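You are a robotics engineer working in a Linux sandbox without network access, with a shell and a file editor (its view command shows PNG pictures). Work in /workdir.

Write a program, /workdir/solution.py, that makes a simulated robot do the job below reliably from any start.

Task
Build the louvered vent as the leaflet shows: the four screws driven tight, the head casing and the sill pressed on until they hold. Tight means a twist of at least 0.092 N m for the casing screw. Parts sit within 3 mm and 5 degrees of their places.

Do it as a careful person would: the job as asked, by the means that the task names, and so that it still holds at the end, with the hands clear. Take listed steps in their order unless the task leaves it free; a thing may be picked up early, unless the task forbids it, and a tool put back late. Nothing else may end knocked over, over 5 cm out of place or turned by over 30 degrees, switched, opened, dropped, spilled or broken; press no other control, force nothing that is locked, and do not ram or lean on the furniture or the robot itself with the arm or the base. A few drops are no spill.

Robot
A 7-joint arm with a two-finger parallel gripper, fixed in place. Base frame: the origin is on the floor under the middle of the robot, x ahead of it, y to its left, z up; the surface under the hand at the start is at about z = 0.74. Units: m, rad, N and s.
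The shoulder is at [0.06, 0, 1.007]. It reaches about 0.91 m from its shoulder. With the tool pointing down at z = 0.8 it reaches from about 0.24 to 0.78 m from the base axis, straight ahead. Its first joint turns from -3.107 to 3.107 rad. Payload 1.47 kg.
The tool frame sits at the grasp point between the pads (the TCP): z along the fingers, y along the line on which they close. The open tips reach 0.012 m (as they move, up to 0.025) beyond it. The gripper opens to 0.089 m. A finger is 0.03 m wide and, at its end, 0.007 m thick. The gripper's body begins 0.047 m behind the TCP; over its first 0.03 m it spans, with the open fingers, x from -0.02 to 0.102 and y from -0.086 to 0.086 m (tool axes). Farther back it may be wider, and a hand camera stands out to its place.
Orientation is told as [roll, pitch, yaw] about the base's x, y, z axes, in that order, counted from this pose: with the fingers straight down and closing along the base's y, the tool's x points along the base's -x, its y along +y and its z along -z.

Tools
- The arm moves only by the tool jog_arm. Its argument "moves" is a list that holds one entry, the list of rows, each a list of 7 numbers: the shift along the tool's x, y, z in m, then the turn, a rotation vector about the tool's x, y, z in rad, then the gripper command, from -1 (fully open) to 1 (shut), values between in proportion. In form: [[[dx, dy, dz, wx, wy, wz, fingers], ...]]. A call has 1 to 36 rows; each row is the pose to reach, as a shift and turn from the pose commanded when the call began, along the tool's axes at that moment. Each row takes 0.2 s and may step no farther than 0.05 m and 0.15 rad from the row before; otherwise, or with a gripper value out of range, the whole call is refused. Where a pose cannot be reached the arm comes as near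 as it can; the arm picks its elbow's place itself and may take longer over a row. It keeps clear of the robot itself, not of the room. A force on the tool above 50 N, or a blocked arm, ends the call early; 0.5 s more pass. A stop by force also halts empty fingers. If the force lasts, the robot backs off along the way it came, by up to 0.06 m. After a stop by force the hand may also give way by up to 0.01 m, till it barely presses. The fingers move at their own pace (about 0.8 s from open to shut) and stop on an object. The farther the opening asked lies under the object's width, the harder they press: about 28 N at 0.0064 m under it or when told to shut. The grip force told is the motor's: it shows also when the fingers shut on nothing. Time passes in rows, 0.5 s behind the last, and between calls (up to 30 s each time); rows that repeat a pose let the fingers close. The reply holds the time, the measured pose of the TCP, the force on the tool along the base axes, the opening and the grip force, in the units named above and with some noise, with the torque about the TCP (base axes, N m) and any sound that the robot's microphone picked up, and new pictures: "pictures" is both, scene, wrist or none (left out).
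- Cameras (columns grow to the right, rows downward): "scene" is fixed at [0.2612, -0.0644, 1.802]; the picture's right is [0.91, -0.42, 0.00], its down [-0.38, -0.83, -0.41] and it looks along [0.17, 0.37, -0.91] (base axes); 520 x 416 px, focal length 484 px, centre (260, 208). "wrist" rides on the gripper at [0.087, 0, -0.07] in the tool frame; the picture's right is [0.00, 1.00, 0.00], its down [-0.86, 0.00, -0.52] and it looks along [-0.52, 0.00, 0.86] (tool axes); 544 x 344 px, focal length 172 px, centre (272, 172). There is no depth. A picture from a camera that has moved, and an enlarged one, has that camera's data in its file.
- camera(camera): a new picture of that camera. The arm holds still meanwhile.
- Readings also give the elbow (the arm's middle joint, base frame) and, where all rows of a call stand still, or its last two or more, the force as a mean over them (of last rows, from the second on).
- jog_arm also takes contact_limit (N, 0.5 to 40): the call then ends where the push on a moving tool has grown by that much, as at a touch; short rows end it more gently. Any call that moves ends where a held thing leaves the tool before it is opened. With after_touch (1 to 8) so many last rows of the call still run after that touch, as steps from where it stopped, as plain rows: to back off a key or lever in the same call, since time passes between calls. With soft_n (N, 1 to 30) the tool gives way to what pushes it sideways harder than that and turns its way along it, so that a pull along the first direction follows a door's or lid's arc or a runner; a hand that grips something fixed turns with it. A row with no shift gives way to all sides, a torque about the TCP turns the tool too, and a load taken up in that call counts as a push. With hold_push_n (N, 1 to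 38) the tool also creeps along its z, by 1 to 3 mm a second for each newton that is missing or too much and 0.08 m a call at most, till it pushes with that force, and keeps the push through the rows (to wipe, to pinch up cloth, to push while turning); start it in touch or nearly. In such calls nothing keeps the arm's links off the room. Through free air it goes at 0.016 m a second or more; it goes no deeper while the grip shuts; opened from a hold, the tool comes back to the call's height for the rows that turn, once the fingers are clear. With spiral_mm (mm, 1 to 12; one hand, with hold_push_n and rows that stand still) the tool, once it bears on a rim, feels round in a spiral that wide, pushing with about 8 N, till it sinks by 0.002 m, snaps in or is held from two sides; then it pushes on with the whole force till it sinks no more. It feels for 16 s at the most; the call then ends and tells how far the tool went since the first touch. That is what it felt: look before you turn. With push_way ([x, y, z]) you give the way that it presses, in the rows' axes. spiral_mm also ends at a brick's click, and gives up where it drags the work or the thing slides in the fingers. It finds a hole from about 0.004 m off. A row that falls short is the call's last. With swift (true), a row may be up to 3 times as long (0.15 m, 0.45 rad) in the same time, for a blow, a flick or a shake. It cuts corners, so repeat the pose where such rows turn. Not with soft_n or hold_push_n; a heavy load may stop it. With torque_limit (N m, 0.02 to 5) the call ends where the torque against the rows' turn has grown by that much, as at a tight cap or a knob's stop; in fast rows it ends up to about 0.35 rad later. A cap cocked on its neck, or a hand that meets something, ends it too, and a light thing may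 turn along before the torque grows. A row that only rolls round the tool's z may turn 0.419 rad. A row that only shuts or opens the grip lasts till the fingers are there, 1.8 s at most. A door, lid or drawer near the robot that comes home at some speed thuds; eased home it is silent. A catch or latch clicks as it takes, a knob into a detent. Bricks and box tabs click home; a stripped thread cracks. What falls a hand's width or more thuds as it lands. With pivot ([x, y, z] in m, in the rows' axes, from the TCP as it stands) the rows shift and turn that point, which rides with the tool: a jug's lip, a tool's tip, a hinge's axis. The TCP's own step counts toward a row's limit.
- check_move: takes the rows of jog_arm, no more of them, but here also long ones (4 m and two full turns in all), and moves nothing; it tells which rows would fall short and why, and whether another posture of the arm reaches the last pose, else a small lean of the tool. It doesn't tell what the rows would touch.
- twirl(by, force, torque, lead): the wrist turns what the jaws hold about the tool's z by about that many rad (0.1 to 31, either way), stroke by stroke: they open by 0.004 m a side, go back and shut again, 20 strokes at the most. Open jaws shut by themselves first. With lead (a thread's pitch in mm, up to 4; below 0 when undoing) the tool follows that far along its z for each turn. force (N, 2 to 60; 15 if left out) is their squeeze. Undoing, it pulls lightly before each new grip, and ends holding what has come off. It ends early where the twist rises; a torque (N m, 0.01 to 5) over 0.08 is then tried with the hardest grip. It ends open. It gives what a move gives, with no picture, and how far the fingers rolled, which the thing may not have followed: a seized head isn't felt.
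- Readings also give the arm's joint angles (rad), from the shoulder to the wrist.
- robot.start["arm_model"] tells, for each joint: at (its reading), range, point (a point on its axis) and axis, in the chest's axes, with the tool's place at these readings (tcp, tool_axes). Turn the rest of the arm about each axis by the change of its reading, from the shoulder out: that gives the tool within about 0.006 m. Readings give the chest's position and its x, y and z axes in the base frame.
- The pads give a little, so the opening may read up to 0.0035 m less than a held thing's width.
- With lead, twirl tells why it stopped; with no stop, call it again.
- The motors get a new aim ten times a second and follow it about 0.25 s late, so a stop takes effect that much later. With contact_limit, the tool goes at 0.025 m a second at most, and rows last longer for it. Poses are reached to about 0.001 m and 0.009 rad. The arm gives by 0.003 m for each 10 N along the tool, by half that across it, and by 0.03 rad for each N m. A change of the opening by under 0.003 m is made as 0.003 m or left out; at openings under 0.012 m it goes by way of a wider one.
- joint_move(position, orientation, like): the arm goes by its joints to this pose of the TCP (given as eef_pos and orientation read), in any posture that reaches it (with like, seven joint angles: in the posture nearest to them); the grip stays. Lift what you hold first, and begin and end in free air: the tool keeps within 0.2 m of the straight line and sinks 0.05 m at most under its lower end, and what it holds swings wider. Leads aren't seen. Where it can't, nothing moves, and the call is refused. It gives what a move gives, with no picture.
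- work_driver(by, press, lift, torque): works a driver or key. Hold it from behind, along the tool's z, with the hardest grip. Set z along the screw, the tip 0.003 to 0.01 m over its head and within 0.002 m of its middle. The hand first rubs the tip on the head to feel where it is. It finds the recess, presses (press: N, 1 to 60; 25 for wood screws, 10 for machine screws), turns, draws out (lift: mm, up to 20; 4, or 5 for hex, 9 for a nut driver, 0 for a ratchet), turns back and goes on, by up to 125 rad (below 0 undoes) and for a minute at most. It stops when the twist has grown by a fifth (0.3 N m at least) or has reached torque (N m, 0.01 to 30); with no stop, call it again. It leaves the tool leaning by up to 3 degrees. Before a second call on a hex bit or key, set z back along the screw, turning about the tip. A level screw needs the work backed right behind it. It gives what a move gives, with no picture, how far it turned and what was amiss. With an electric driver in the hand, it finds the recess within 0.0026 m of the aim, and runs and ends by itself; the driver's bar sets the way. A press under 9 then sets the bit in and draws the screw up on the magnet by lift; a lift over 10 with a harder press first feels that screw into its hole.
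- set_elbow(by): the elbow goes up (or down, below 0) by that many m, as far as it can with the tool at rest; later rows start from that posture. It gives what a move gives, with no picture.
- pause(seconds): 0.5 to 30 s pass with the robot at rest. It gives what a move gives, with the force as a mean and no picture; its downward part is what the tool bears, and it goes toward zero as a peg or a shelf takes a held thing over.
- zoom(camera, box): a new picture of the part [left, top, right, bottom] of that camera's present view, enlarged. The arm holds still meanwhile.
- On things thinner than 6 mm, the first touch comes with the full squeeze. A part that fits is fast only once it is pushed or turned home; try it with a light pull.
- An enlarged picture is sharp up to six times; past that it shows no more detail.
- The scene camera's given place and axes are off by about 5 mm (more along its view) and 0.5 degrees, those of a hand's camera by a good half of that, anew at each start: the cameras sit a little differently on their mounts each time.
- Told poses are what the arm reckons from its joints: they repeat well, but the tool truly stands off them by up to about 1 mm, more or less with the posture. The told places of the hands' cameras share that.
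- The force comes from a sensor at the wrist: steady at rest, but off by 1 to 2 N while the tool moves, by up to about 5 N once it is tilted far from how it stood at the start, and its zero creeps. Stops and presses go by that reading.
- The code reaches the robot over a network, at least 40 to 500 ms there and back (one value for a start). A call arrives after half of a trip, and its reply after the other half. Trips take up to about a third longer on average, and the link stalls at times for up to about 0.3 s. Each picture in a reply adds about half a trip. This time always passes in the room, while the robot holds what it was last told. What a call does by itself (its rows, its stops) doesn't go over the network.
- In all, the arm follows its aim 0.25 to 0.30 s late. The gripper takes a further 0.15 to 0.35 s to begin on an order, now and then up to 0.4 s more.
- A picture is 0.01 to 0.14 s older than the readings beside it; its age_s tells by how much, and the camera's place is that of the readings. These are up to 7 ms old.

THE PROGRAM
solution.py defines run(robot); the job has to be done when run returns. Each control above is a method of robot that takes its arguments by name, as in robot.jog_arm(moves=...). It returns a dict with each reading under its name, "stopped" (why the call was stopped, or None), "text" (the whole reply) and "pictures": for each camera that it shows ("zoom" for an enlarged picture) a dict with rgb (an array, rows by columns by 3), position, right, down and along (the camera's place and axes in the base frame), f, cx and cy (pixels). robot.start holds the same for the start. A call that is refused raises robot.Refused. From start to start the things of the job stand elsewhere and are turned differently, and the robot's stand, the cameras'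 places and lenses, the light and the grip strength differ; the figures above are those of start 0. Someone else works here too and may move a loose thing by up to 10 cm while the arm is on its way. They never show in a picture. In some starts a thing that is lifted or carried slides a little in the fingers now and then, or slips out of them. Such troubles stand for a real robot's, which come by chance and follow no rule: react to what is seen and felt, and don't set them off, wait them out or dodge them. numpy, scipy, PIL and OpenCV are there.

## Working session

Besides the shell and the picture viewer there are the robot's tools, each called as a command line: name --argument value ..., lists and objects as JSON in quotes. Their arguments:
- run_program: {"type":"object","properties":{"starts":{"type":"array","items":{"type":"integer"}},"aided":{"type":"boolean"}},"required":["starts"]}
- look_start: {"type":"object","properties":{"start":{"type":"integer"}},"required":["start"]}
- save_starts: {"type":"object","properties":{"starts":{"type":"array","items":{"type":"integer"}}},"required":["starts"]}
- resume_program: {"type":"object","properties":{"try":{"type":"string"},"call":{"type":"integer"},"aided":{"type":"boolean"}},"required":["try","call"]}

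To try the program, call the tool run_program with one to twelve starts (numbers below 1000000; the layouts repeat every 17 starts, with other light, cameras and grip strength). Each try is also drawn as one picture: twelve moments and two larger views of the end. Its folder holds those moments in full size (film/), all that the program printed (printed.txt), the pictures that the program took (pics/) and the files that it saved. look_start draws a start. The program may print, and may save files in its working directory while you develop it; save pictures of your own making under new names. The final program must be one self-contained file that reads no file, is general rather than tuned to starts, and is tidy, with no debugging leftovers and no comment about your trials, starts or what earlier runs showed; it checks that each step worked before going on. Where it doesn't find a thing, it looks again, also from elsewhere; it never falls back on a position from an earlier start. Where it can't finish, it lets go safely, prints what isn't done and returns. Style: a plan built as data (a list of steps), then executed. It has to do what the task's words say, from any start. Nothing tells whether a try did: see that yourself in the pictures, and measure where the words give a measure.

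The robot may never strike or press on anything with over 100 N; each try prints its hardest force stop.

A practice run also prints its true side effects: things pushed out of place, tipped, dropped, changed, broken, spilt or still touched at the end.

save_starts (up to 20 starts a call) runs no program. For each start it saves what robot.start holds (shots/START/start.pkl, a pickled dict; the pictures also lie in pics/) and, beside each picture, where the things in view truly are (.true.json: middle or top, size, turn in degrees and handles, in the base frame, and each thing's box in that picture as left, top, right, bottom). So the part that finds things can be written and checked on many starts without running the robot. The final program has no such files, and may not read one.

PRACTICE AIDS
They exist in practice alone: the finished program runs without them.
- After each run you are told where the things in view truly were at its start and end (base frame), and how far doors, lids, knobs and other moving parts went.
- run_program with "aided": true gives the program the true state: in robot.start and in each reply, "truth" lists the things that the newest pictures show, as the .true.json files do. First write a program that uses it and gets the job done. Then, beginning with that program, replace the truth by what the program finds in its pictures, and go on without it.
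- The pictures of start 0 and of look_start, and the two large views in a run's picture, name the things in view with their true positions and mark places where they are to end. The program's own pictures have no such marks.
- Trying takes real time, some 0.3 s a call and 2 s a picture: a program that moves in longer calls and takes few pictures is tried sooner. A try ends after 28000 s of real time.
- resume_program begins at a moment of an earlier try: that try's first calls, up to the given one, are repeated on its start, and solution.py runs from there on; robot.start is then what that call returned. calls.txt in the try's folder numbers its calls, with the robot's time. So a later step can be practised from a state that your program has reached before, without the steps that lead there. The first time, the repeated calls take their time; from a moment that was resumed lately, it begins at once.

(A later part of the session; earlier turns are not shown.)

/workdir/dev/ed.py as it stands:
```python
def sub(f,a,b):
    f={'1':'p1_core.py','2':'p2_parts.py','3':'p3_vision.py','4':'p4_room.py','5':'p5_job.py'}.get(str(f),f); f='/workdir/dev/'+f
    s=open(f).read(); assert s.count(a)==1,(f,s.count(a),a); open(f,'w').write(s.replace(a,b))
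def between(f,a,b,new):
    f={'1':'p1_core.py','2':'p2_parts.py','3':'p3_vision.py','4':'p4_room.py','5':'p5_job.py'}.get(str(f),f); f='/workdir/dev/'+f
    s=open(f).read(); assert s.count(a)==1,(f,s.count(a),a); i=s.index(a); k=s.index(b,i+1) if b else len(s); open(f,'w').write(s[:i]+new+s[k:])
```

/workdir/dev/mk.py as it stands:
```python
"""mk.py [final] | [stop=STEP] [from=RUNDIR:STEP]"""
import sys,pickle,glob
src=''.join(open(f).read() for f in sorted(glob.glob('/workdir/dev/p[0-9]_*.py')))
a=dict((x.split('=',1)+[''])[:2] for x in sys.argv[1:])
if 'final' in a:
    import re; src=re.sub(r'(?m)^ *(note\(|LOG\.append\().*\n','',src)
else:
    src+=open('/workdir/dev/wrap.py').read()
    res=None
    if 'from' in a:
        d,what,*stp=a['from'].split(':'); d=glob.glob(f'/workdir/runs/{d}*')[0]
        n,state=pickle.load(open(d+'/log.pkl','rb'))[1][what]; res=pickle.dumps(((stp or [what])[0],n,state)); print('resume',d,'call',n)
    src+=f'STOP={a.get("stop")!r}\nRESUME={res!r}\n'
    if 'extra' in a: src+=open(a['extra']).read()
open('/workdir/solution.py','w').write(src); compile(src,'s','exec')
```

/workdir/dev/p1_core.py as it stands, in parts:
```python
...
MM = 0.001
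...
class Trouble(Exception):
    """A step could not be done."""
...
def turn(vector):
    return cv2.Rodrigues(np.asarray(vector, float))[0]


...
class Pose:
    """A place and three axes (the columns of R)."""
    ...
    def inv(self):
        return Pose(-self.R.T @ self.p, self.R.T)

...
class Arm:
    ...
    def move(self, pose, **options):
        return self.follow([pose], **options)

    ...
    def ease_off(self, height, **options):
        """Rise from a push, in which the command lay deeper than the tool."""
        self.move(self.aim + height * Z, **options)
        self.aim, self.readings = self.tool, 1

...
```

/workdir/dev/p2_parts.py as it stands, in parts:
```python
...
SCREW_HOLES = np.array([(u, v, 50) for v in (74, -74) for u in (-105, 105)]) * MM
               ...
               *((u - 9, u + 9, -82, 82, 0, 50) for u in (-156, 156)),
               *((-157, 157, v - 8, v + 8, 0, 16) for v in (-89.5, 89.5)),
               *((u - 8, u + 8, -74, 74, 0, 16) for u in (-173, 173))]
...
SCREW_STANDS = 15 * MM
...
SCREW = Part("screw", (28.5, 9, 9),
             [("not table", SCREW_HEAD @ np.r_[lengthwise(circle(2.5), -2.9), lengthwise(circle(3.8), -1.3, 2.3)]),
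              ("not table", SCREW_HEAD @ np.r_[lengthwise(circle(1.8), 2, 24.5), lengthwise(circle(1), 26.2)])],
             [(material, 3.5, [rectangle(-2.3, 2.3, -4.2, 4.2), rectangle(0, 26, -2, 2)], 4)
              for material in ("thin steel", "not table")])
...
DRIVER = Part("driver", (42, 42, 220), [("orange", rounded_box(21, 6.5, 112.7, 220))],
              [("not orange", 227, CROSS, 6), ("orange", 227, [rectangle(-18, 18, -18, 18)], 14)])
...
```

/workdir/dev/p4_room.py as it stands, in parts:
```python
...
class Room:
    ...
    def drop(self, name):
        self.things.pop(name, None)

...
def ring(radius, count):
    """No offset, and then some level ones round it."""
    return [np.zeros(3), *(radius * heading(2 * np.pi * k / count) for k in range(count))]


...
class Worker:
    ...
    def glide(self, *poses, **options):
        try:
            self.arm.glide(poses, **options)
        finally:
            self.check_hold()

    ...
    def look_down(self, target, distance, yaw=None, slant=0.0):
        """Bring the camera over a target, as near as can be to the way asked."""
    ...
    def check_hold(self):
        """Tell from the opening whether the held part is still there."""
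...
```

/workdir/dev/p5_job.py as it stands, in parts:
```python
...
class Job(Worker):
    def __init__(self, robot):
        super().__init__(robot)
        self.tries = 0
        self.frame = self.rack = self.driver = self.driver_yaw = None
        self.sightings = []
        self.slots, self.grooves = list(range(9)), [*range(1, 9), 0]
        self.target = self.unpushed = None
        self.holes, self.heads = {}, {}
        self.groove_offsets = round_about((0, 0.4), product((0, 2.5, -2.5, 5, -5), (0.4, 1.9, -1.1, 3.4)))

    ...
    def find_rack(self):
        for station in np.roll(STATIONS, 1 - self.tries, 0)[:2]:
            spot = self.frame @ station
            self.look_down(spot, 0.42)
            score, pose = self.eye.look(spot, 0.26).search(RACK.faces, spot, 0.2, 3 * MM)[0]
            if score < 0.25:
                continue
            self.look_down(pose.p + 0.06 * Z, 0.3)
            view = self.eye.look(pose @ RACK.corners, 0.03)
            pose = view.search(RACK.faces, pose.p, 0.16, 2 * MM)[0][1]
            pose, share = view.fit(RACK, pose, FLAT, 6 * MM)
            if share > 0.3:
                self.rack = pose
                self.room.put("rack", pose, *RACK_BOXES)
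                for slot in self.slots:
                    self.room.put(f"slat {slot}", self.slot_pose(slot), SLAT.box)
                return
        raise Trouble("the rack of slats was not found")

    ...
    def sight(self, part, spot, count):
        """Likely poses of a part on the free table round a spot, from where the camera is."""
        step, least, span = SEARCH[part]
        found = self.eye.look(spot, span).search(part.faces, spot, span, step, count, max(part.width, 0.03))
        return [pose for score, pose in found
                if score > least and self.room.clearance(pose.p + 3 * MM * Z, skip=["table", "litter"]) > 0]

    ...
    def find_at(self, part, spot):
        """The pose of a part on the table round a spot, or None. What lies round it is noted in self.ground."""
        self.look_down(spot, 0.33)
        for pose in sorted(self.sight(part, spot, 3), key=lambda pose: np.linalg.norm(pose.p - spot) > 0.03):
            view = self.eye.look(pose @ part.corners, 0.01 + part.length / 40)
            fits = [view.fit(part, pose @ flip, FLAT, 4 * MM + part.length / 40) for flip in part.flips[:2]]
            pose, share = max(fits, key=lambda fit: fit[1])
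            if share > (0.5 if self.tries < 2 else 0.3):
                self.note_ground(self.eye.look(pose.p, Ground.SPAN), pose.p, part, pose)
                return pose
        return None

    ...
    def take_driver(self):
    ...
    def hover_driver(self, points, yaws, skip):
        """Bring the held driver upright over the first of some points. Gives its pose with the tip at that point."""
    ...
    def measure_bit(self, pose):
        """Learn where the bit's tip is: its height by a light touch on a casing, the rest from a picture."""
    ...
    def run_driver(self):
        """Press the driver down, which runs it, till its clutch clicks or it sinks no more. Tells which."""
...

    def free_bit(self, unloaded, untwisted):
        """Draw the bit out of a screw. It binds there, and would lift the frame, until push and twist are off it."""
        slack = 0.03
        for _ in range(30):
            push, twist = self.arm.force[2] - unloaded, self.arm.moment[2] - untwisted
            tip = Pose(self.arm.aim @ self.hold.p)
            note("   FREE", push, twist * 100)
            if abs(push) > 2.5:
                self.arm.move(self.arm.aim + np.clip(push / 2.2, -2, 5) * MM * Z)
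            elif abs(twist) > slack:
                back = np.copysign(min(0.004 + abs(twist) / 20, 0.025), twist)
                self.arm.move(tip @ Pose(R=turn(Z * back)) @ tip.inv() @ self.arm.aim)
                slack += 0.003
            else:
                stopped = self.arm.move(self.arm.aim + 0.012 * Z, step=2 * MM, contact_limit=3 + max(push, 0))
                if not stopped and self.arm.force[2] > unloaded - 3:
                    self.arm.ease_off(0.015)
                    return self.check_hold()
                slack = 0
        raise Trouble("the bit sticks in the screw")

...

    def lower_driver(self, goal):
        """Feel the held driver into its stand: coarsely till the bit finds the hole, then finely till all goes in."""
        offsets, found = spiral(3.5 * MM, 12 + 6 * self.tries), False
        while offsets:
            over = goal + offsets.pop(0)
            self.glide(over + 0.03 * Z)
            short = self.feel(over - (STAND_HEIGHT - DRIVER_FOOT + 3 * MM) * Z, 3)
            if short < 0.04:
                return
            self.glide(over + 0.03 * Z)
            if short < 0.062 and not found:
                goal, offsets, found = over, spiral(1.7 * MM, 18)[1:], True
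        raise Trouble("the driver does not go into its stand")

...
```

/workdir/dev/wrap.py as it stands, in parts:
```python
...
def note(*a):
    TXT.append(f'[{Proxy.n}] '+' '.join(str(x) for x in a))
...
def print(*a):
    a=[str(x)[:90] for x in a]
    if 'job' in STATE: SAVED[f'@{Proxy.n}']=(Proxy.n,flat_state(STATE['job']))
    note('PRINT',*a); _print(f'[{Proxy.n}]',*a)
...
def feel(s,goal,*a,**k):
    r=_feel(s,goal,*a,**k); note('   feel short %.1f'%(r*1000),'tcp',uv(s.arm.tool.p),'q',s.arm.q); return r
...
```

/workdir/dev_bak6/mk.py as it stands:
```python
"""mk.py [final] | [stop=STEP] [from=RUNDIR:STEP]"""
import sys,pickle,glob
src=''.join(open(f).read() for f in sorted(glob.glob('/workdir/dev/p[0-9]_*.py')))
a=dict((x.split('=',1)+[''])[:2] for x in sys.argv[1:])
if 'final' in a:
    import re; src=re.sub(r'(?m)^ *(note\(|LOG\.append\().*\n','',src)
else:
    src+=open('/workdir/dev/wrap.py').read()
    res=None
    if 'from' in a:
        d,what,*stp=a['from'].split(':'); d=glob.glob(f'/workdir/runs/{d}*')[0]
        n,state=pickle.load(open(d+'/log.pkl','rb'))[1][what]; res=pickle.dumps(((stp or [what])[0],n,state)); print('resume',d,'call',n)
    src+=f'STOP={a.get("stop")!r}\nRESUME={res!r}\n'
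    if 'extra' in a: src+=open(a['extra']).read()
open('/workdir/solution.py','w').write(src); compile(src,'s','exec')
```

```bash
cd /workdir/runs; sed -n '/== drive screw 2/,/== drive screw 3/p' 084_start91/log.txt | cut -c1-190 | head -150
```

```text
[441] == drive screw 2 t 853.4
[444]     jog_arm {'contact_limit': 3} stop: stopped in row 9: touch [] F [-0.3, 0.7, -2.7] M [0.02, 0.0, 0.0] gap 0.042 z 0.9986
[444]    feel short 4.0 tcp [ 61.1  74.4 259. ] q [ 1.   0.7 -0.   1.1 -0.5  1.5 -1.4]
[447]    BIT 0.7326298 [-0.4 -0.6  0. ] [ -0.8   0.9 196. ]
[449]     jog_arm {'contact_limit': 3} stop: stopped in row 7: touch [] F [-0.2, 0.3, -2.2] M [0.0, 0.08, 0.0] gap 0.042 z 1.0105
[449]    feel short 7.9 tcp [105.6  73.7 270.9] q [ 0.9  0.6 -0.   1.1 -0.5  1.5 -1.4]
[449] drive [0. 0. 0.] 0.011900892792022971
[450]     jog_arm {'hold_push_n': 8} stop:  [] F [-1.0, -0.5, 4.6] M [-0.1, 0.22, 0.02] gap 0.042 z 1.0086
[451]     jog_arm {'hold_push_n': 10} stop:  [] F [-1.3, -0.7, 5.1] M [-0.18, 0.24, 0.02] gap 0.042 z 1.0053
[452]     jog_arm {'hold_push_n': 10} stop:  [] F [-1.4, -0.9, 5.3] M [-0.17, 0.27, 0.01] gap 0.042 z 1.0014
[453]     jog_arm {'hold_push_n': 10} stop:  ['heard: click'] F [-1.1, -0.6, 6.2] M [-0.21, 0.26, 0.48] gap 0.042 z 0.9994
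[453]    FREE 9.4 47.0
[454]    FREE 5.7 41.0
[455]    FREE 2.0 38.0
[456]    FREE 0.0 1.0
[457]     jog_arm {'contact_limit': np.float64(3.0)} stop: stopped in row 3: touch [] F [0.3, -0.1, -3.3] M [-0.01, 0.04, 0.02] gap 0.042 z 0.9996
[457]    FREE -0.09999999999999964 1.0
[458]    FREE 0.20000000000000018 -1.0
[459]    FREE -0.5 -3.0
[460]    FREE -0.09999999999999964 -3.0
[461]    FREE 0.0 1.9999999999999998
[462]    FREE 0.0 1.9999999999999998
[463]    FREE 0.30000000000000027 -3.0
[464]    FREE 0.0 -2.0
[465]     jog_arm {'contact_limit': np.float64(3.0)} stop: stopped in row 3: touch [] F [0.5, 0.4, -4.1] M [-0.01, 0.11, -0.02] gap 0.042 z 0.9997
[465]    FREE -0.8999999999999995 -3.0
[466]    FREE -0.5 5.0
[467]    FREE -0.09999999999999964 4.0
[468]    FREE 0.20000000000000018 -3.0
[469]    FREE 0.10000000000000009 1.9999999999999998
[470]    FREE -0.09999999999999964 -2.0
[471]    FREE -0.5 -1.0
[472]     jog_arm {'contact_limit': 3} stop: stopped in row 3: touch [] F [0.7, -0.1, -4.4] M [-0.02, -0.04, 0.01] gap 0.042 z 0.9998
[472]    FREE -1.2000000000000002 0.0
[473]     jog_arm {'contact_limit': 3} stop: stopped in row 3: touch [] F [0.1, 0.3, -3.5] M [0.0, 0.03, 0.02] gap 0.042 z 0.9995
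[473]    FREE -0.2999999999999998 1.0
[474]    FREE -0.6999999999999997 1.0
[475]    FREE 0.40000000000000036 -1.0
[476]    FREE 0.6000000000000001 -1.0
[477]    FREE -0.19999999999999973 -1.0
[478]     jog_arm {'contact_limit': 3} stop: stopped in row 3: touch [] F [0.7, 0.1, -3.8] M [-0.05, -0.07, 0.01] gap 0.042 z 0.9999
[478]    FREE -0.5999999999999996 0.0
[479]     jog_arm {'contact_limit': 3} stop: stopped in row 3: touch [] F [1.0, -0.1, -3.2] M [-0.03, 0.06, -0.01] gap 0.042 z 0.9998
[479]    FREE 0.0 -2.0
[480]    FREE 0.20000000000000018 6.000000000000001
[481]    FREE 0.30000000000000027 4.0
[482]    FREE -0.3999999999999999 -2.0
[483] PRINT drive screw 2: the bit sticks in the screw
[487]     jog_arm {'contact_limit': 3} stop: stopped in row 9: touch [] F [-0.3, 0.5, -2.3] M [-0.07, 0.0, -0.01] gap 0.042 z 0.9984
[487]    feel short 3.8 tcp [ 55.9  73.2 258.8] q [ 1.   0.7 -0.   1.1 -0.5  1.5 -1.3]
[490]    BIT 0.7308603 [1.2 1.  0. ] [ -0.8   0.9 195.8]
[492]    feel short -0.0 tcp [105.4  72.8 262.8] q [ 0.9  0.6 -0.   1.2 -0.5  1.4 -1.4]
[492] drive [0. 0. 0.] 0.003994562704220476
[495]    feel short -0.2 tcp [107.5  74.9 262.6] q [ 0.9  0.6 -0.   1.1 -0.5  1.4 -1.4]
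[495] drive [0. 0. 0.] 0.0037950619926826936
[498]    feel short 0.4 tcp [104.2  74.9 263.2] q [ 0.9  0.6 -0.   1.1 -0.5  1.4 -1.4]
[498] drive [0. 0. 0.] 0.004394928148153992
[501]    feel short 0.7 tcp [104.4  72.1 263.5] q [ 0.9  0.6 -0.   1.2 -0.5  1.4 -1.4]
[501] drive [-0.  0.  0.] 0.004696038258880481
[504]    feel short 0.6 tcp [107.8  71.9 263.4] q [ 0.9  0.6 -0.   1.2 -0.5  1.4 -1.4]
[504] drive [-0. -0.  0.] 0.004594543628083736
[505] PRINT drive screw 2: the screw is not tight
[509]     jog_arm {'contact_limit': 3} stop: stopped in row 9: touch [] F [0.5, 0.6, -1.5] M [0.04, 0.06, -0.03] gap 0.042 z 0.9987
[509]    feel short 4.3 tcp [ 50.7  74.  259.1] q [ 0.9  0.7  0.   1.1 -0.5  1.5 -1.3]
[512]    BIT 0.7049239 [0.2 0.2 0. ] [ -0.8   0.9 196.1]
[514]    feel short 0.5 tcp [106.6  73.4 263.6] q [ 0.9  0.6  0.   1.2 -0.5  1.4 -1.4]
[514] drive [0. 0. 0.] 0.004500094576883794
[515]     jog_arm {'hold_push_n': 8} stop:  [] F [0.1, 0.0, 4.0] M [0.02, 0.02, 0.03] gap 0.042 z 1.0025
[516]     jog_arm {'hold_push_n': 10} stop:  [] F [0.0, 0.2, 5.9] M [0.08, 0.06, 0.0] gap 0.042 z 1.0024
[517]     jog_arm {'hold_push_n': 10} stop:  [] F [0.3, 0.4, 7.0] M [0.05, 0.11, -0.03] gap 0.042 z 1.0024
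[518]     jog_arm {'hold_push_n': 10} stop:  [] F [0.1, 0.4, 7.0] M [0.03, 0.12, -0.04] gap 0.042 z 1.0024
[518]    FREE 10.3 0.0
[519]    FREE -0.20000000000000018 3.0
[524]    feel short -0.4 tcp [107.2  75.5 262.7] q [ 0.9  0.6  0.   1.1 -0.5  1.4 -1.4]
[524] drive [0. 0. 0.] 0.0036057148100985927
[525]     jog_arm {'hold_push_n': 8} stop:  [] F [0.4, -0.2, 5.0] M [-0.13, -0.09, 0.0] gap 0.042 z 0.9985
[526]     jog_arm {'hold_push_n': 10} stop:  [] F [0.5, -1.3, 7.9] M [-0.33, -0.04, -0.03] gap 0.042 z 0.9985
[527]     jog_arm {'hold_push_n': 10} stop:  [] F [0.3, -1.2, 6.5] M [-0.31, 0.07, -0.04] gap 0.042 z 0.9985
[528]     jog_arm {'hold_push_n': 10} stop:  [] F [0.5, -1.2, 6.6] M [-0.33, -0.05, -0.03] gap 0.042 z 0.9985
[528]    FREE 9.0 -3.0
[529]    FREE 4.9 -1.0
[530]    FREE 3.5 -2.0
[531]    FREE 0.7999999999999998 -3.0
[532]    FREE -1.1 -2.0
[533]    FREE -0.8000000000000003 -2.0
[534]    FREE -1.3000000000000003 -2.0
[535]    FREE -1.1 -2.0
[536]    FREE -1.1 -2.0
[537]    FREE -1.2000000000000002 -4.0
[538]    FREE -1.3000000000000003 -2.0
[539]    FREE -0.8000000000000003 -3.0
[540]    FREE -1.0 -1.0
[545]    feel short -0.1 tcp [104.4  74.5 263. ] q [ 0.9  0.6  0.   1.1 -0.5  1.4 -1.4]
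[545] drive [0. 0. 0.] 0.0038969787393313736
[546]     jog_arm {'hold_push_n': 8} stop:  [] F [0.7, 0.1, 6.1] M [-0.09, -0.01, -0.04] gap 0.042 z 1.0026
[547]     jog_arm {'hold_push_n': 10} stop:  [] F [1.5, -1.5, 6.7] M [-0.49, -0.21, -0.05] gap 0.042 z 0.9983
[548]     jog_arm {'hold_push_n': 10} stop:  [] F [-1.1, 2.2, 5.4] M [0.33, 0.11, 0.01] gap 0.042 z 0.9985
[549]     jog_arm {'hold_push_n': 10} stop:  [] F [-1.3, -2.7, 8.5] M [-0.61, 0.29, -0.01] gap 0.042 z 0.9985
[550]     jog_arm {'hold_push_n': 10} stop:  [] F [2.8, 1.2, 6.0] M [0.05, -0.55, -0.03] gap 0.042 z 0.9983
[550]    FREE 9.5 1.0000000000000002
[551]    FREE 5.6 3.0
[552]    FREE 3.5 1.0000000000000002
[553]    FOLLOW fell short q [  86.   63.    2.  116.  -56.  144. -138.] want [  88.   60.    0.  117.  -54.  142. -138.] off (np.float64(0.009007182625159742), np.float64(0.0299293963292038
[553]    FREE 1.8 1.0000000000000002
[558]    feel short 0.6 tcp [103.8  71.6 263.7] q [ 0.9  0.6  0.   1.2 -0.5  1.4 -1.4]
[558] drive [-0.  0.  0.] 0.004598448100177077
[559]     jog_arm {'hold_push_n': 8} stop:  [] F [1.1, 0.3, 4.4] M [-0.07, -0.03, 0.17] gap 0.042 z 0.9993
[560]     jog_arm {'hold_push_n': 10} stop:  ['heard: click'] F [0.7, -0.5, 6.9] M [-0.19, 0.04, 0.45] gap 0.042 z 0.9993
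[560]    FREE 10.8 47.0
[561]    FREE 5.4 42.00000000000001
[562]    FREE 0.6000000000000001 35.0
[563]    FREE 1.0 2.0
[565] == drive screw 3 t 1038.3
```

```bash
cd /workdir/dev; S=1.5 python3 lg.py 2 084_start90 414 419 443 486; sed -n '/== stand screw 1/,/== stand screw 4/p' ../runs/084_start90/log.txt | grep -E "==|search|fit screw" | cut -c1-170
```

```text
[276] == stand screw 1 t 530.5
[278]    search thin steel [('0.44', 308, -212), ('0.23', 335, -226), ('0.21', 133, -93), ('0.21', 261, -212)]
[279]    search thin steel [('0.25', 131, -158), ('0.22', 260, -12), ('0.21', 225, -15), ('0.19', 133, -93)]
[280]    search thin steel [('0.45', 484, -237), ('0.44', 307, -211), ('0.44', 463, -164), ('0.25', 438, -182)]
[281]    search thin steel [('0.43', 463, -164), ('0.25', 425, -42), ('0.25', 438, -181), ('0.20', 397, -187)]
[283]    search thin steel [('0.44', 307, -211), ('0.41', 300, -146), ('0.25', 226, -211)]
[284]    fit screw share 0.96 at [ 307.8 -211.4    0. ] d [0.4 0.2 0. ] [ 0.   0.  -0.4]
[284]    fit screw share 0.60 at [ 328.2 -222.2    0. ] d [-0.4  0.2  0. ] [ 0.   0.  -1.9]
[288]    fit screw share 0.49 at [ 305.7 -211.5    0. ] d [-1.8 -1.1  0. ] [ 0.   0.  -0.3]
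[300]    search thin steel [('0.44', 300, -146), ('0.42', 309, -209), ('0.22', 304, -116)]
[301]    fit screw share 1.00 at [ 307.4 -209.5    0. ] d [0.5 1.  0. ] [ 0.   0.  -4.4]
[301]    fit screw share 0.47 at [ 294.3 -190.3    0. ] d [-0.6  0.9  0. ] [ 0.   0.  -4.6]
[305]    fit screw share 0.58 at [ 306.5 -209.7    0. ] d [0.4 0.9 0. ] [ 0.   0.  -0.7]
[324]    fit screw head share 1.00 at [-104.6   73.6   63. ] d [ 0.4 -0.8  0. ] [0. 0. 0.]
[324] == stand screw 2 t 605.7
[326]    search thin steel [('0.29', 67, -93), ('0.28', 114, -93), ('0.26', 35, -92)]
[328]    search thin steel [('0.44', 462, -163), ('0.43', 482, -237), ('0.23', 440, -183)]
[329]    fit screw share 1.00 at [ 482.2 -236.4    0. ] d [0.4 0.3 0. ] [ 0.   0.  -4.8]
[329]    fit screw share 0.52 at [ 500.9 -222.6    0. ] d [-0.4  1.6  0. ] [ 0.   0.  -4.9]
[333]    fit screw share 0.75 at [ 481.8 -236.4    0. ] d [-0.4  0.2  0. ] [0. 0. 0.]
[344]    search thin steel [('0.46', 462, -164), ('0.44', 482, -236), ('0.25', 438, -182)]
[345]    fit screw share 1.00 at [ 483.3 -235.6    0. ] d [ 0.7 -1.1  0. ] [0.  0.  3.3]
[345]    fit screw share 0.48 at [ 480.8 -212.6    0. ] d [-0.8 -0.1  0. ] [0.  0.  3.5]
[349]    fit screw share 0.71 at [ 482.7 -236.2    0. ] d [-0.6  0.7  0. ] [ 0.   0.  -0.2]
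[371]    fit screw head share 0.91 at [105.8  73.   63. ] d [-1.  -0.2  0. ] [0. 0. 0.]
[371] == stand screw 3 t 682.6
[373]    search thin steel [('0.46', 463, -164), ('0.26', 438, -182), ('0.24', 392, -190)]
[374]    fit screw share 0.97 at [ 462.7 -164.1    0. ] d [ 0.3 -0.1  0. ] [ 0.  0. -1.]
[374]    fit screw share 0.53 at [ 443.9 -177.7    0. ] d [-0.4  0.5  0. ] [ 0.   0.  -1.1]
[378]    fit screw share 0.77 at [ 462.3 -163.7    0. ] d [ 0.1 -0.6  0. ] [0.  0.  0.4]
[389]    search thin steel [('0.43', 463, -163), ('0.26', 419, -245), ('0.23', 392, -190)]
[390]    fit screw share 1.00 at [ 463.3 -162.5    0. ] d [ 0.1 -0.6  0. ] [0.  0.  3.7]
[390]    fit screw share 0.53 at [ 460.9 -139.7    0. ] d [ 0.  -0.6  0. ] [0.  0.  2.4]
[394]    fit screw share 0.59 at [ 462.8 -162.6    0. ] d [-0.   0.5  0. ] [ 0.   0.  -0.3]
[406]    fit screw head share 1.00 at [-104.7  -75.    63. ] d [-0.5 -0.4  0. ] [0. 0. 0.]
[406] == stand screw 4 t 747.8
```

View /workdir/pics/a.png

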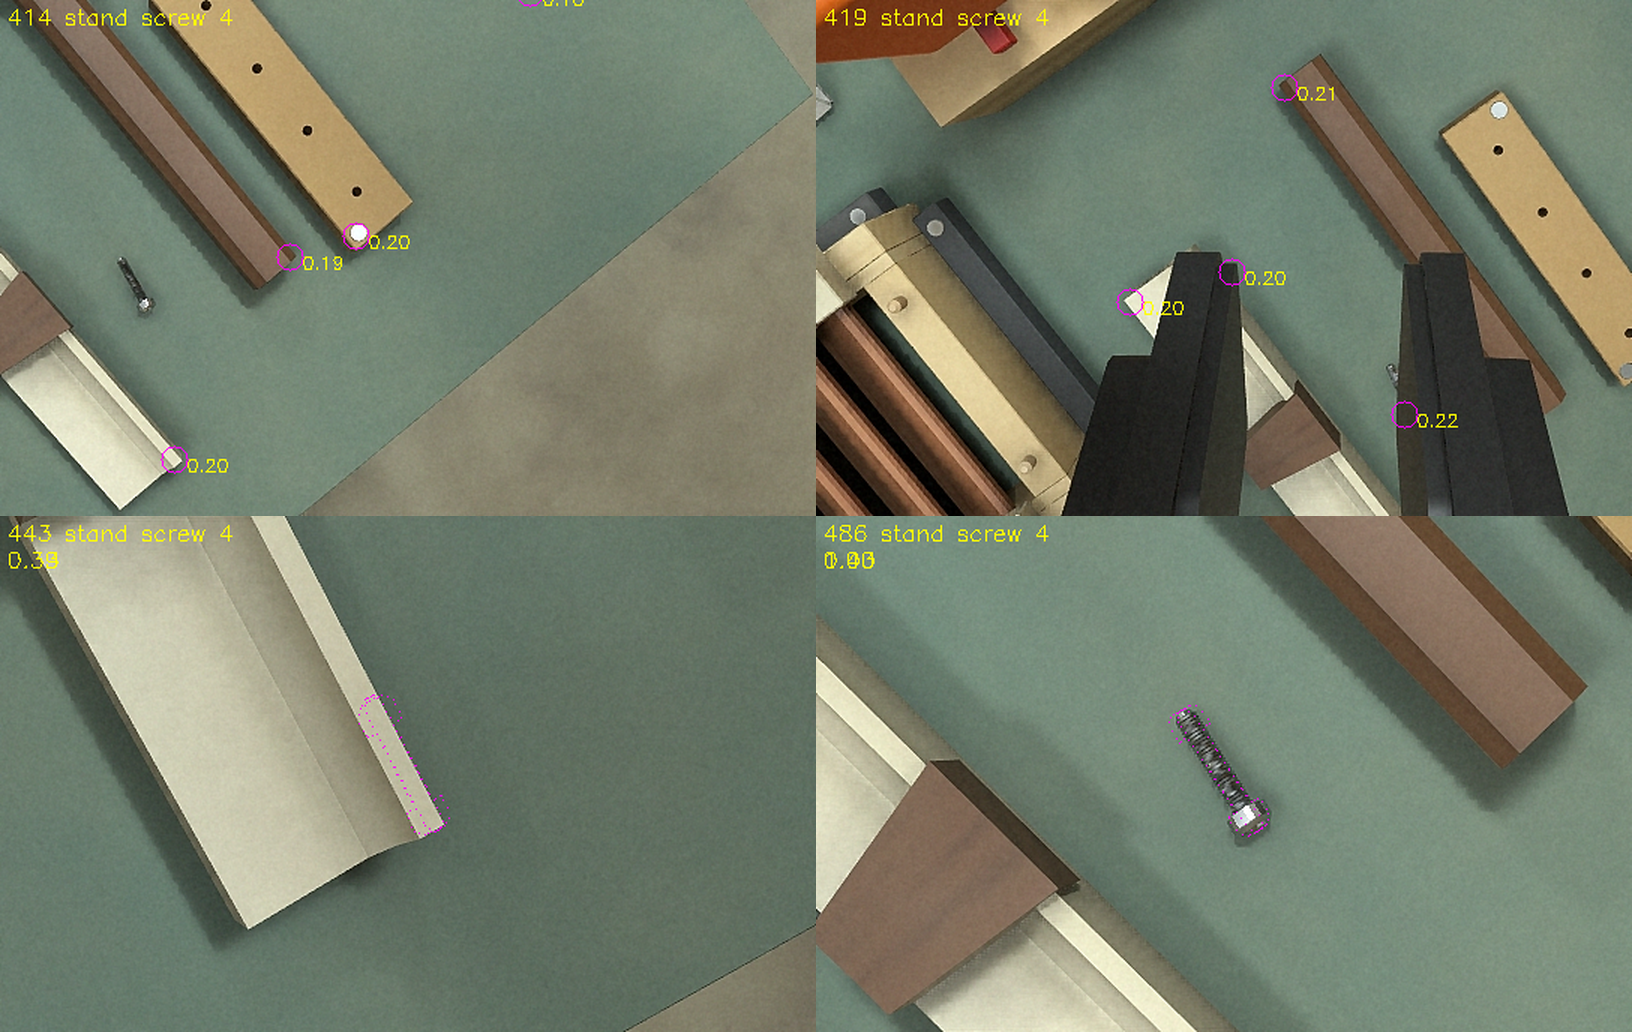

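```bash
cd /workdir/dev; grep -n "def flatten" -A14 p3_vision.py; grep -n "def search" -A42 p3_vision.py; grep -n "def look" -A26 p3_vision.py
```

```text
81:    def flatten(self, image, middle, span, step):
82-        """An image as seen from straight above, on the level of a point, and the points of its cells."""
83-        ticks = np.arange(-int(span / step), int(span / step) + 1) * step
84-        points = middle + ticks[None, :, None] * X + ticks[:, None, None] * Y
85-        blur = 0.4 * step / max(self.pixel_size(middle), 1e-6)
86-        if 0.5 < blur < 10:
87-            image = cv2.GaussianBlur(image, (0, 0), blur)
88-        return self.sample(image, self.project(points)), points
89-
90-    def _flat_likeness(self, material, middle, span, step):
91-        """A likeness from above. "not ..." is anything but that material, "thin ..." its narrow stretches."""
92-        kind, _, name = material.rpartition(" ")
93-        flat = self.flatten(self.likeness(name), middle, span, step)[0]
94-        if kind == "thin":
95-            disc = cv2.getStructuringElement(cv2.MORPH_ELLIPSE, (2 * int(5 * MM / step) + 1,) * 2)
99:    def search(self, faces, middle, span, step, count=1, spacing=0.03):
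100-        """The best (score, pose) for a set of top faces that lie on the level of middle."""
101-        flats = [self._flat_likeness(material, middle + height * MM * Z, span, step)
102-                 for material, height, _, _ in faces]
103-        points = self.flatten(self.tones, middle, span, step)[1]
104-        radius = max(np.linalg.norm(np.vstack(outlines), axis=1).max() + margin * MM
105-                     for _, _, outlines, margin in faces)
106-        half = int(radius / step) + 2
107-        best, best_yaw = np.full(flats[0].shape, -9.0), np.zeros(flats[0].shape)
108-        for yaw in np.linspace(0, 2 * np.pi, int(np.clip(3 * radius / step, 36, 120)), endpoint=False):
109-            score = 0
110-            for flat, (_, _, outlines, margin) in zip(flats, faces):
111-                inside = np.zeros((2 * half + 1, 2 * half + 1), np.uint8)
112-                for outline in outlines:
113-                    corners = outline @ turn(Z * yaw)[:2, :2].T / step + half
114-                    cv2.fillPoly(inside, [np.int32(corners * 16 + 0.5)], 1, shift=4)
115-                around = (cv2.distanceTransform(1 - inside, cv2.DIST_L2, 3) <= margin * MM / step) & (inside == 0)
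116-                score = score + cv2.filter2D(flat, -1, np.float32(inside / inside.sum() - around / around.sum()),
117-                                             borderType=cv2.BORDER_CONSTANT) / len(faces)
118-            best_yaw[score > best] = yaw
119-            best = np.maximum(best, score)
120-        found = []
121-        for _ in range(count):
122-            cell = np.unravel_index(best.argmax(), best.shape)
123-            found.append((best[cell], Pose.flat(*points[cell], best_yaw[cell])))
124-            best[np.linalg.norm(points - points[cell], axis=-1) < spacing] = -9
125-        return found
126-
127-    def _outline(self, part, pose):
128-        """For each piece and hole: its material, points on its outline, and the way out of the material."""
129-        rims = [(*piece, 1) for piece in part.pieces] + [(*hole, -1) for hole in part.holes]
130-        pixels = [self.project(pose @ corners) for _, corners, _ in rims]
131-        hulls = [cv2.convexHull(np.float32(p), returnPoints=False).ravel() for p in pixels]
132-        for i, (material, corners, side) in enumerate(rims):
133-            points, normals = [], []
134-            for a, b in zip(hulls[i], np.roll(hulls[i], -1)):
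135-                way = pixels[i][b] - pixels[i][a]
136-                length = np.linalg.norm(way)
137-                count = int(np.clip(length / 5, 1, 300))
138-                points.append(corners[a] + np.outer((np.arange(count) + 0.5) / count, corners[b] - corners[a]))
139-                normals.append(np.tile(side * np.array([way[1], -way[0]]) / max(length, 1e-9), (count, 1)))
140-            points, normals = np.vstack(points), np.vstack(normals)
141-            keep = self.shows(pose @ points)
365:    def look(self, points, margin=0.01):
366-        """A picture of some points and a margin round them, as large as it can be."""
367-        local = (self.arm.tool @ self.mount @ self.correction).local(np.atleast_2d(points))
368-        depth = np.maximum(local[:, 2:], 0.02)
369-        pixels, rim = self.centre + self.f * local[:, :2] / depth, self.f * margin / depth
370-        low, high = np.clip((pixels - rim).min(0), 0, self.size), np.clip((pixels + rim).max(0), 0, self.size)
371-        half = self.size / 2 * np.clip(((high - low) / self.size).max(), 1 / 6, 0.999)
372-        middle = np.clip((low + high) / 2, half, self.size - half)
373-        box = [float(edge) for edge in (*(middle - half), *(middle + half))]
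374-        return self._view(self.arm.robot.zoom(camera="wrist", box=box)["pictures"]["zoom"])
375-
376-    def aimed(self, target, yaw, slant, distance):
377-        """The tool's pose for seeing a target, clear of the fingers; the sight slants toward the yaw."""
378-        sight = np.sin(slant) * heading(yaw) - np.cos(slant) * Z
379-        axes = axes_from(sight, np.cross(heading(yaw), Z)) @ turn(-8 * DEG * X)
380-        return Pose(target - distance * sight, axes) @ self.mount.inv()
381-
382-    @staticmethod
383-    def locate(sightings, frame):
384-        """The frame's pose on the table from (view, hole, pixel) sightings, and the worst miss."""
385-        def misses(values):
386-            pose = nudge(frame, np.r_[values[:2], 0, 0, 0, values[2]])
387-            return np.concatenate([(view.project(pose @ hole) - pixel) * view.pixel_size(frame @ hole) / MM
388-                                   for view, hole, pixel in sightings])
389-
390-        answer = least_squares(misses, np.zeros(3), x_scale=0.005)
391-        return nudge(frame, np.r_[answer.x[:2], 0, 0, 0, answer.x[2]]), np.abs(answer.fun).max() * MM
```

```bash
cd /workdir/runs; python3 - <<'E'
import glob,re,collections
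cnt=collections.Counter(); n=0
for f in sorted(glob.glob('06[69]_*/log.txt')+glob.glob('08[24]_*/log.txt')):
    t=open(f).read()
    for blk in re.split(r'\[\d+\] == ',t):
        if blk.startswith('drive screw'):
            n+=1
            after=blk.split('heard: click',1)[-1]
            stops=re.findall(r"contact_limit': (?:np.float64\()?([\d.]+)\)?} stop: stopped in row (\d+): touch \[\] F \[[^,]*, [^,]*, ([^\]]*)\]",after)
            fr=after.count('FREE')
            cnt[len(stops)]+=1
            if len(stops)>1 or 'PRINT' in blk: print(f,blk[:14],fr,stops[:8],re.findall('PRINT.*',blk))
print(n,cnt)
E
```

```text
066_start51/log.txt drive screw 1  6 [] ['PRINT drive screw 1: the driver is no longer seen where it was']
066_start51/log.txt drive screw 3  8 [] ['PRINT drive screw 3: the screw is not tight']
066_start54/log.txt drive screw 2  28 [('3.1', '4', '-2.9'), ('3.4000000000000004', '3', '-3.0'), ('3.2', '3', '-2.2')] []
069_start69/log.txt drive screw 3  17 [('3.0', '3', '-1.5'), ('3.3000000000000003', '3', '1.9')] []
069_start74/log.txt drive screw 2  10 [('4.199999999999999', '4', '-2.9'), ('3', '3', '-3.2')] []
082_start80/log.txt drive screw 2  19 [('3.3', '3', '-2.9'), ('4.1', '4', '-4.7'), ('3', '3', '-3.8')] []
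082_start81/log.txt drive screw 3  18 [('3', '2', '-3.4'), ('3.0', '3', '3.0')] []
082_start82/log.txt drive screw 1  8 [('3.9', '4', '-3.6'), ('3', '3', '-4.2')] []
082_start84/log.txt drive screw 4  14 [('3', '3', '-3.9'), ('3', '3', '-3.8')] []
084_start89/log.txt drive screw 4  15 [('3', '3', '-3.1'), ('3', '3', '-4.2')] []
084_start91/log.txt drive screw 2  53 [('3.0', '3', '-3.3'), ('3.0', '3', '-4.1'), ('3', '3', '-4.4'), ('3', '3', '-3.5'), ('3', '3', '-3.8'), ('3', '3', '-3.2'), ('3', '9', '-2.3'), ('3', '9', '-1.5')] ['PRINT drive screw 2: the bit sticks in the screw', 'PRINT drive screw 2: the screw is not tight']
084_start92/log.txt drive screw 4  15 [('4.9', '4', '-2.3'), ('3', '3', '-4.9'), ('3', '3', '-3.0')] []
084_start97/log.txt drive screw 4  16 [('4.9', '4', '-4.6'), ('3', '2', '-2.8')] []
192 Counter({0: 124, 1: 57, 2: 7, 3: 3, 8: 1})
```

```bash
cd /workdir/dev; cp -r /workdir/dev /workdir/dev_bak7; sed -n 84,92p p2_parts.py; cat > e_.py <<'E'
from ed import *
sub(2,"*((-157, 157, v - 8, v + 8, 0, 16) for v in (-89.5, 89.5)),","*((-157, 157, v - 9, v + 9, 0, 16) for v in (-90, 90)),")
sub(5,'''            spot = self.frame @ station
            self.look_down(spot, 0.45)
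            tiles = [(u, v, 0) for u in (-0.11, 0.11) for v in (-0.06, 0.1)] if part is SCREW else [(0, 0, 0)]
            for tile in tiles:
                for pose in self.sight(part, spot + self.frame.R @ tile, 4 if part is SCREW else 2):
''','''            spot = self.frame @ station + ring(0.06, 3)[self.tries % 4]
            self.look_down(spot, 0.45)
            for tile in ring(0.175, 6 if part is SCREW else 0):
                for pose in self.sight(part, spot + tile, 4 if part is SCREW else 2):
''')
sub(5,"if share > (0.5 if self.tries < 2 else 0.3):","if share > max(0.5 - 0.04 * self.tries, 0.3):")
between(5,"    def free_bit(self","    def lower_driver(",'''    def free_bit(self):
        """Draw the bit out of a screw. It binds there, and would lift the frame, until push and twist are off it."""
        slack, pull = 0.03, 3
        for _ in range(30):
            push, twist = self.arm.force[2] - self.unloaded[0], self.arm.moment[2] - self.unloaded[1]
            tip = Pose(self.arm.aim @ self.hold.p)
            note("   FREE", push, twist * 100)
            if abs(push) > 2.5:
                self.arm.move(self.arm.aim + np.clip(push / 2.2, -2, 5) * MM * Z)
            elif abs(twist) > slack:
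                back = np.copysign(min(0.004 + abs(twist) / 20, 0.025), twist)
                self.arm.move(tip @ Pose(R=turn(Z * back)) @ tip.inv() @ self.arm.aim)
                slack += 0.003
            else:
                stopped = self.arm.move(self.arm.aim + 0.012 * Z, step=2 * MM, contact_limit=pull + max(push, 0))
                if not stopped and self.arm.force[2] > self.unloaded[0] - 3:
                    self.arm.ease_off(0.015)
                    return self.check_hold()
                slack, pull = 0, min(pull + 0.7, 7)
        raise Trouble("the bit sticks in the screw")

    def drive_screw(self, screw):
        if screw in self.tight:
            return self.free_bit() if self.part is DRIVER else None
        if self.part is not DRIVER:
            self.take_driver()
        head = self.heads[screw]
        beside = head - np.sign(SCREW_HOLES[screw, 0]) * (0.045 + 0.005 * self.tries) * self.frame.x
        yaws = [(abs(np.sin(swing)) / 8, self.frame.yaw + swing) for swing in np.arange(24) * np.pi / 12]
        pose = self.hover_driver([beside, head], yaws, ["frame", f"screw {screw}"])
        self.measure_bit(pose)
        for offset in ring(2.2 * MM, 4 if self.tries else 0):
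            goal = Pose(head + offset, pose.R) @ self.hold.inv()
            self.glide(goal + (SCREW_STANDS + 8 * MM) * Z)
            self.unloaded = self.arm.force[2], self.arm.moment[2]
            touch = self.feel(goal + 4 * MM * Z, 3, 2.5 * MM) + 4 * MM
            note("drive", offset, touch)
            if touch > 6 * MM or self.tries > 1:
                if self.run_driver():
                    self.tight.add(screw)
                    self.room.drop(f"screw {screw}")
                    return self.free_bit()
                self.free_bit()
            self.glide(goal + (SCREW_STANDS + 8 * MM) * Z)
        raise Trouble("the screw is not tight")

''')
sub(5,"        self.target = self.unpushed = None\n        self.holes, self.heads = {}, {}\n","        self.target = self.unpushed = self.unloaded = None\n        self.holes, self.heads, self.tight = {}, {}, set()\n")
E
python3 e_.py; cat ed.py; cat wrap.py | head -120; python3 mk.py "from=084_start98:near side casing" "stop=stand screw 1"; sed -n '/== drive screw 3/,/== drive screw 4/p' ../runs/066_start51/log.txt | cut -c1-170
```

```text
HOLE_SHADE = 0.7 * MM
PEGS = [(u, side * v) for u, v in ((-156, 30), (-50, 74), (50, 74), (156, 45)) for side in (1, -1)]
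FRAME_BOXES = [*((u - 3, u + 3, v - 3, v + 3, 50, 58) for u, v in PEGS),
               *((-165, 165, v - 9, v + 9, 0, 50) for v in (-73, 73)),
               *((u - 9, u + 9, -82, 82, 0, 50) for u in (-156, 156)),
               *((-157, 157, v - 8, v + 8, 0, 16) for v in (-89.5, 89.5)),
               *((u - 8, u + 8, -74, 74, 0, 16) for u in (-173, 173))]
GROOVE_MOUTHS = (23.65 + 28 * (np.arange(9) - 4)) * MM
GROOVE_LENGTH = 62.8 * MM
def sub(f,a,b):
    f={'1':'p1_core.py','2':'p2_parts.py','3':'p3_vision.py','4':'p4_room.py','5':'p5_job.py'}.get(str(f),f); f='/workdir/dev/'+f
    s=open(f).read(); assert s.count(a)==1,(f,s.count(a),a); open(f,'w').write(s.replace(a,b))
def between(f,a,b,new):
    f={'1':'p1_core.py','2':'p2_parts.py','3':'p3_vision.py','4':'p4_room.py','5':'p5_job.py'}.get(str(f),f); f='/workdir/dev/'+f
    s=open(f).read(); assert s.count(a)==1,(f,s.count(a),a); i=s.index(a); k=s.index(b,i+1) if b else len(s); open(f,'w').write(s[:i]+new+s[k:])


# ======== debug wrapper (not part of the final program)
import pickle, time, copyreg, os
np.set_printoptions(precision=1, suppress=True, linewidth=200)
LOG=[]; TXT=[]; STATE={}
def note(*a):
    TXT.append(f'[{Proxy.n}] '+' '.join(str(x) for x in a))
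_print=print
def print(*a):
    a=[str(x)[:90] for x in a]
    if 'job' in STATE: SAVED[f'@{Proxy.n}']=(Proxy.n,flat_state(STATE['job']))
    note('PRINT',*a); _print(f'[{Proxy.n}]',*a)
class Proxy:
    n=0; last=None; truth=None
    def __init__(s,r): s._r=r; s.start=r.start; s.Refused=r.Refused
    def __getattr__(s,name):
        f=getattr(s._r,name)
        def call(**k):
            r=f(**k); Proxy.n+=1; Proxy.last=r
            if name in('zoom','camera'): Proxy.truth=r.get('truth')
            else:
                heard=[l for l in r['text'].split('\n') if l.startswith('heard')]
                if r.get('stopped') or heard or 'hold_push_n' in k or STATE.get('verbose'): note('   ',name,{a:b for a,b in k.items() if a not in('moves','push_way')},'stop:',(r.get('stopped') or '').replace('the force on the tool changed by as much as was asked; the commanded pose now lies on the row\'s line, as far along as the tool got','touch'),heard,'F',r.get('force'),'M',r.get('moment'),'gap',r.get('finger_gap'),'z',r['eef_pos'][2])
            return r
        return call
def PP(p): return (p.p,p.R)
def vinfo(v): return dict(n=v.n,cam=PP(v.camera),told=PP(v.told),table=v.table_,hand=v.hand_,truth=v.truth)
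_vi=View.__init__
def vi(s,picture,correction,table,hand=()):
    _vi(s,picture,correction,table,hand); s.n=Proxy.n; s.table_=table; s.hand_=hand; s.truth=Proxy.truth
    LOG.append(dict(kind='view',step=STATE.get('what'),**vinfo(s)))
View.__init__=vi
def uv(p):
    j=STATE['job']; return ((j.frame.local(p) if j.frame else p)*1000)
_fit=View.fit
def fit(s,part,pose,play,reach):
    out,share=_fit(s,part,pose,play,reach); d=pose.inv()@out
    note('   fit',part.name,'share %.2f'%share,'at',uv(out.p),'d',d.p*1000,np.degrees(turn_of(d.R)))
    LOG.append(dict(kind='fit',step=STATE.get('what'),part=part.name,pose=PP(pose),out=PP(out),play=play,reach=reach,share=share,held=STATE['job'].part is part,**vinfo(s)))
    return out,share
View.fit=fit
_search=View.search
def search(s,faces,middle,span,step,count=1,spacing=0.03):
    r=_search(s,faces,middle,span,step,count,spacing)
    note('   search',faces[0][0],[('%.2f'%a,*np.round(uv(p.p)[:2]).astype(int).tolist()) for a,p in r])
    LOG.append(dict(kind='search',step=STATE.get('what'),faces=faces,middle=middle,span=span,stepsize=step,found=[(a,PP(p)) for a,p in r],**vinfo(s)))
    return r
View.search=search
_hole=View.hole
def hole(s,place,diameter,reach):
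    r=_hole(s,place,diameter,reach)
    note('   hole',None if r is None else uv(s.at_height(r,place[2])))
    LOG.append(dict(kind='hole',step=STATE.get('what'),place=place,diameter=diameter,reach=reach,pixel=r,**vinfo(s)))
    return r
View.hole=hole
_cal=Eye.calibrate
def cal(s,*a):
    r=_cal(s,*a); note('   cal',s.correction.p*1000,np.degrees(turn_of(s.correction.R))*10,'frame',r[0].p*1000,'%.2f'%np.degrees(r[0].yaw),'miss %.2f'%(r[1]*1000)); return r
Eye.calibrate=cal
_follow=Arm.follow
def follow(s,poses,*a,**k):
    r=_follow(s,poses,*a,**k)
    if r and 'contact_limit' not in k and 'hold_push_n' not in k:
        note('   FOLLOW',r,'q',np.round(s.q*100),'want',np.round(s.model.posture(poses[-1])*100) if s.model.posture(poses[-1]) is not None else None,'off',s.tool.gap_to(poses[-1]),s.reply['text'][:200].replace('\n',' | '))
    return r
Arm.follow=follow
_unwind=Arm.unwind
def unwind(s):
    q=s.q; t=s.reply.get('t'); _unwind(s); note('   UNWIND',q,s.q,'took',s.reply['t']-(t or 0))
Arm.unwind=unwind
_feel=Worker.feel
def feel(s,goal,*a,**k):
    r=_feel(s,goal,*a,**k); note('   feel short %.1f'%(r*1000),'tcp',uv(s.arm.tool.p),'q',s.arm.q); return r
Worker.feel=feel
_shut=Worker.shut_on
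def shut(s,part,*a):
    r=_shut(s,part,*a); note('   shut',part.name,r,'%.1f'%(s.arm.gap*1000),'tool z',np.round(s.frame.R.T@s.arm.tool.z*100)); return r
Worker.shut_on=shut
def held_truth(s,tag):
    LOG.append(dict(kind='held',tag=tag,n=Proxy.n,part=s.part.name,tool=PP(s.arm.tool),hold=PP(s.hold),step=STATE.get('what'),gap=s.arm.gap))
    pose=s.arm.tool@s.hold; c=pose@((s.part.bulk.min(0)+s.part.bulk.max(0))/2)
    ts=[t for t in Proxy.truth or [] if s.part.name.split()[-1].replace('screw','casing screw') in t['name'] and 'centre' in t]
    if ts:
        t=min(ts,key=lambda t:np.linalg.norm(c-t['centre']))
        if np.linalg.norm(c-t['centre'])<0.06: note('   TRUTH',tag,s.part.name,'d(tool)',s.arm.tool.R.T@(t['centre']-c)*1000,'tilt',t.get('tilt'),'exp %.0f'%np.degrees(np.arccos(min(1,pose.z[2]))),'dyaw %.0f'%((t['yaw']-np.degrees(pose.yaw)+45)%90-45),'gap %.1f'%(s.arm.gap*1000))
_travel=Worker.travel
def travel(s,goal):
    _travel(s,goal)
    if s.part and AIDED(): s.eye.look(s.arm.tool@s.hold@s.part.corners,0.02); held_truth(s,'refit')
Worker.travel=travel
def AIDED(): return 'truth' in STATE['robot'].start
_shut2=Worker.shut_on
def shut2(s,part,*a):
    r=_shut2(s,part,*a)
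    if r and AIDED(): s.eye.look(s.arm.tool@s.hold@part.corners,6*MM); held_truth(s,'shut')
    return r
Worker.shut_on=shut2
PARTS={k:v for k,v in list(globals().items()) if isinstance(v,Part)}
class Pk(pickle.Pickler):
    def persistent_id(s,o):
        for k,v in PARTS.items():
            if o is v: return k
        if isinstance(o,Proxy): return 'robot'
        if isinstance(o,type) and o.__name__ in globals() and o.__module__==Pose.__module__: return o.__name__
        if isinstance(o,View): return 'none'
class Un(pickle.Unpickler):
    def persistent_load(s,k): return STATE['robot'] if k=='robot' else None if k=='none' else globals()[k]
def flat_state(o):
    if isinstance(o,Part): return ('#part',[k for k,v in PARTS.items() if v is o][0])
    if isinstance(o,Proxy): return ('#robot',)
    if isinstance(o,View): return None
    if type(o).__name__ in ('Pose','Arm','Eye','Room','Job','Kinematics'):
        return ('#obj',type(o).__name__,{k:flat_state(v) for k,v in o.__dict__.items() if not(type(o).__name__=='Eye' and k=='arm') and k not in('reply','faults')})
    if isinstance(o,defaultdict): return ('#dd',[(flat_state(k),flat_state(v)) for k,v in o.items()])
    if type(o).__name__=='Ground': return None
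    if isinstance(o,dict): return ('#dict',[(flat_state(k),flat_state(v)) for k,v in o.items()])
    if isinstance(o,list): return [flat_state(v) for v in o]
    if isinstance(o,tuple): return ('#tuple',[flat_state(v) for v in o])
    return o
resume /workdir/runs/084_start98 call 236
[521] == drive screw 3 t 919.1
[524]     jog_arm {'contact_limit': 3} stop: stopped in row 9: touch [] F [1.6, -0.1, -1.5] M [0.18, 0.28, -0.11] gap 0.042 z 0.9712
[524]    feel short 4.0 tcp [-65.8 -76.  232.2] q [ 1.2  0.6  0.1  1.4 -0.8  1.7 -0.9]
[527]    BIT 0.5957831 [0.6 0.2 0. ] [  7.7   1.1 169.3]
[529]     jog_arm {'contact_limit': 3} stop: stopped in row 6: touch [] F [2.3, -1.5, -1.6] M [-0.02, 0.18, -0.11] gap 0.042 z 0.986
[529]    feel short 10.8 tcp [-111.2  -76.4  247. ] q [ 1.3  0.7  0.1  1.2 -0.8  1.8 -0.9]
[529] drive [0. 0. 0.] 0.014819442906363542
[530]     jog_arm {'hold_push_n': 8} stop:  [] F [2.0, -1.9, 4.4] M [-0.22, 0.13, -0.11] gap 0.042 z 0.9768
[531]     jog_arm {'hold_push_n': 10} stop:  [] F [0.8, -3.5, 6.4] M [-0.37, 0.24, -0.08] gap 0.042 z 0.9768
[532]     jog_arm {'hold_push_n': 10} stop:  [] F [0.8, -3.7, 7.0] M [-0.46, 0.38, -0.15] gap 0.042 z 0.9768
[533]     jog_arm {'hold_push_n': 10} stop:  [] F [0.7, -3.4, 7.1] M [-0.47, 0.32, -0.13] gap 0.042 z 0.9768
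[533]    FREE 8.9 0.0
[534]    FREE 1.6 1.0000000000000009
[537] PRINT drive screw 3: the screw is not tight
[541]     jog_arm {'contact_limit': 3} stop: stopped in row 8: touch [] F [1.5, -0.1, -1.3] M [0.17, 0.26, -0.09] gap 0.042 z 0.9771
[541]    feel short 9.9 tcp [-62.  -75.8 238.1] q [ 1.2  0.6  0.1  1.4 -0.8  1.7 -0.9]
[544]    BIT 0.6527635 [-5.4  0.7  0. ] [  7.7   1.1 175.1]
[546]     jog_arm {'contact_limit': 3} stop: stopped in row 7: touch [] F [2.2, -0.3, -1.1] M [0.29, 0.22, -0.06] gap 0.042 z 0.9893
[546]    feel short 7.9 tcp [-111.9  -75.5  250.3] q [ 1.3  0.6  0.1  1.2 -0.8  1.8 -0.9]
[546] drive [0. 0. 0.] 0.01188917231849942
[547]     jog_arm {'hold_push_n': 8} stop:  [] F [2.1, -0.3, 4.9] M [0.2, 0.18, -0.06] gap 0.042 z 0.9882
[548]     jog_arm {'hold_push_n': 10} stop:  [] F [1.6, -0.6, 6.0] M [0.09, 0.21, -0.07] gap 0.042 z 0.9855
[549]     jog_arm {'hold_push_n': 10} stop:  [] F [2.1, -0.7, 5.4] M [0.1, 0.13, -0.07] gap 0.042 z 0.983
[550]     jog_arm {'hold_push_n': 10} stop:  [] F [1.8, -0.8, 5.8] M [0.08, 0.2, -0.07] gap 0.042 z 0.9798
[551]     jog_arm {'hold_push_n': 10} stop:  ['heard: click'] F [2.2, -0.2, 5.9] M [0.04, 0.08, 0.46] gap 0.042 z 0.9782
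[551]    FREE 7.800000000000001 56.00000000000001
[552]    FREE 3.0 48.0
[553]    FREE 0.2999999999999998 44.00000000000001
[554]    FREE -2.3000000000000003 5.0
[555]    FREE -1.1 5.0
[556]    FREE 0.3999999999999999 5.0
[557]    FREE 1.5999999999999999 5.0
[558]    FREE -0.3999999999999999 4.000000000000001
[560] == drive screw 4 t 977.1
```

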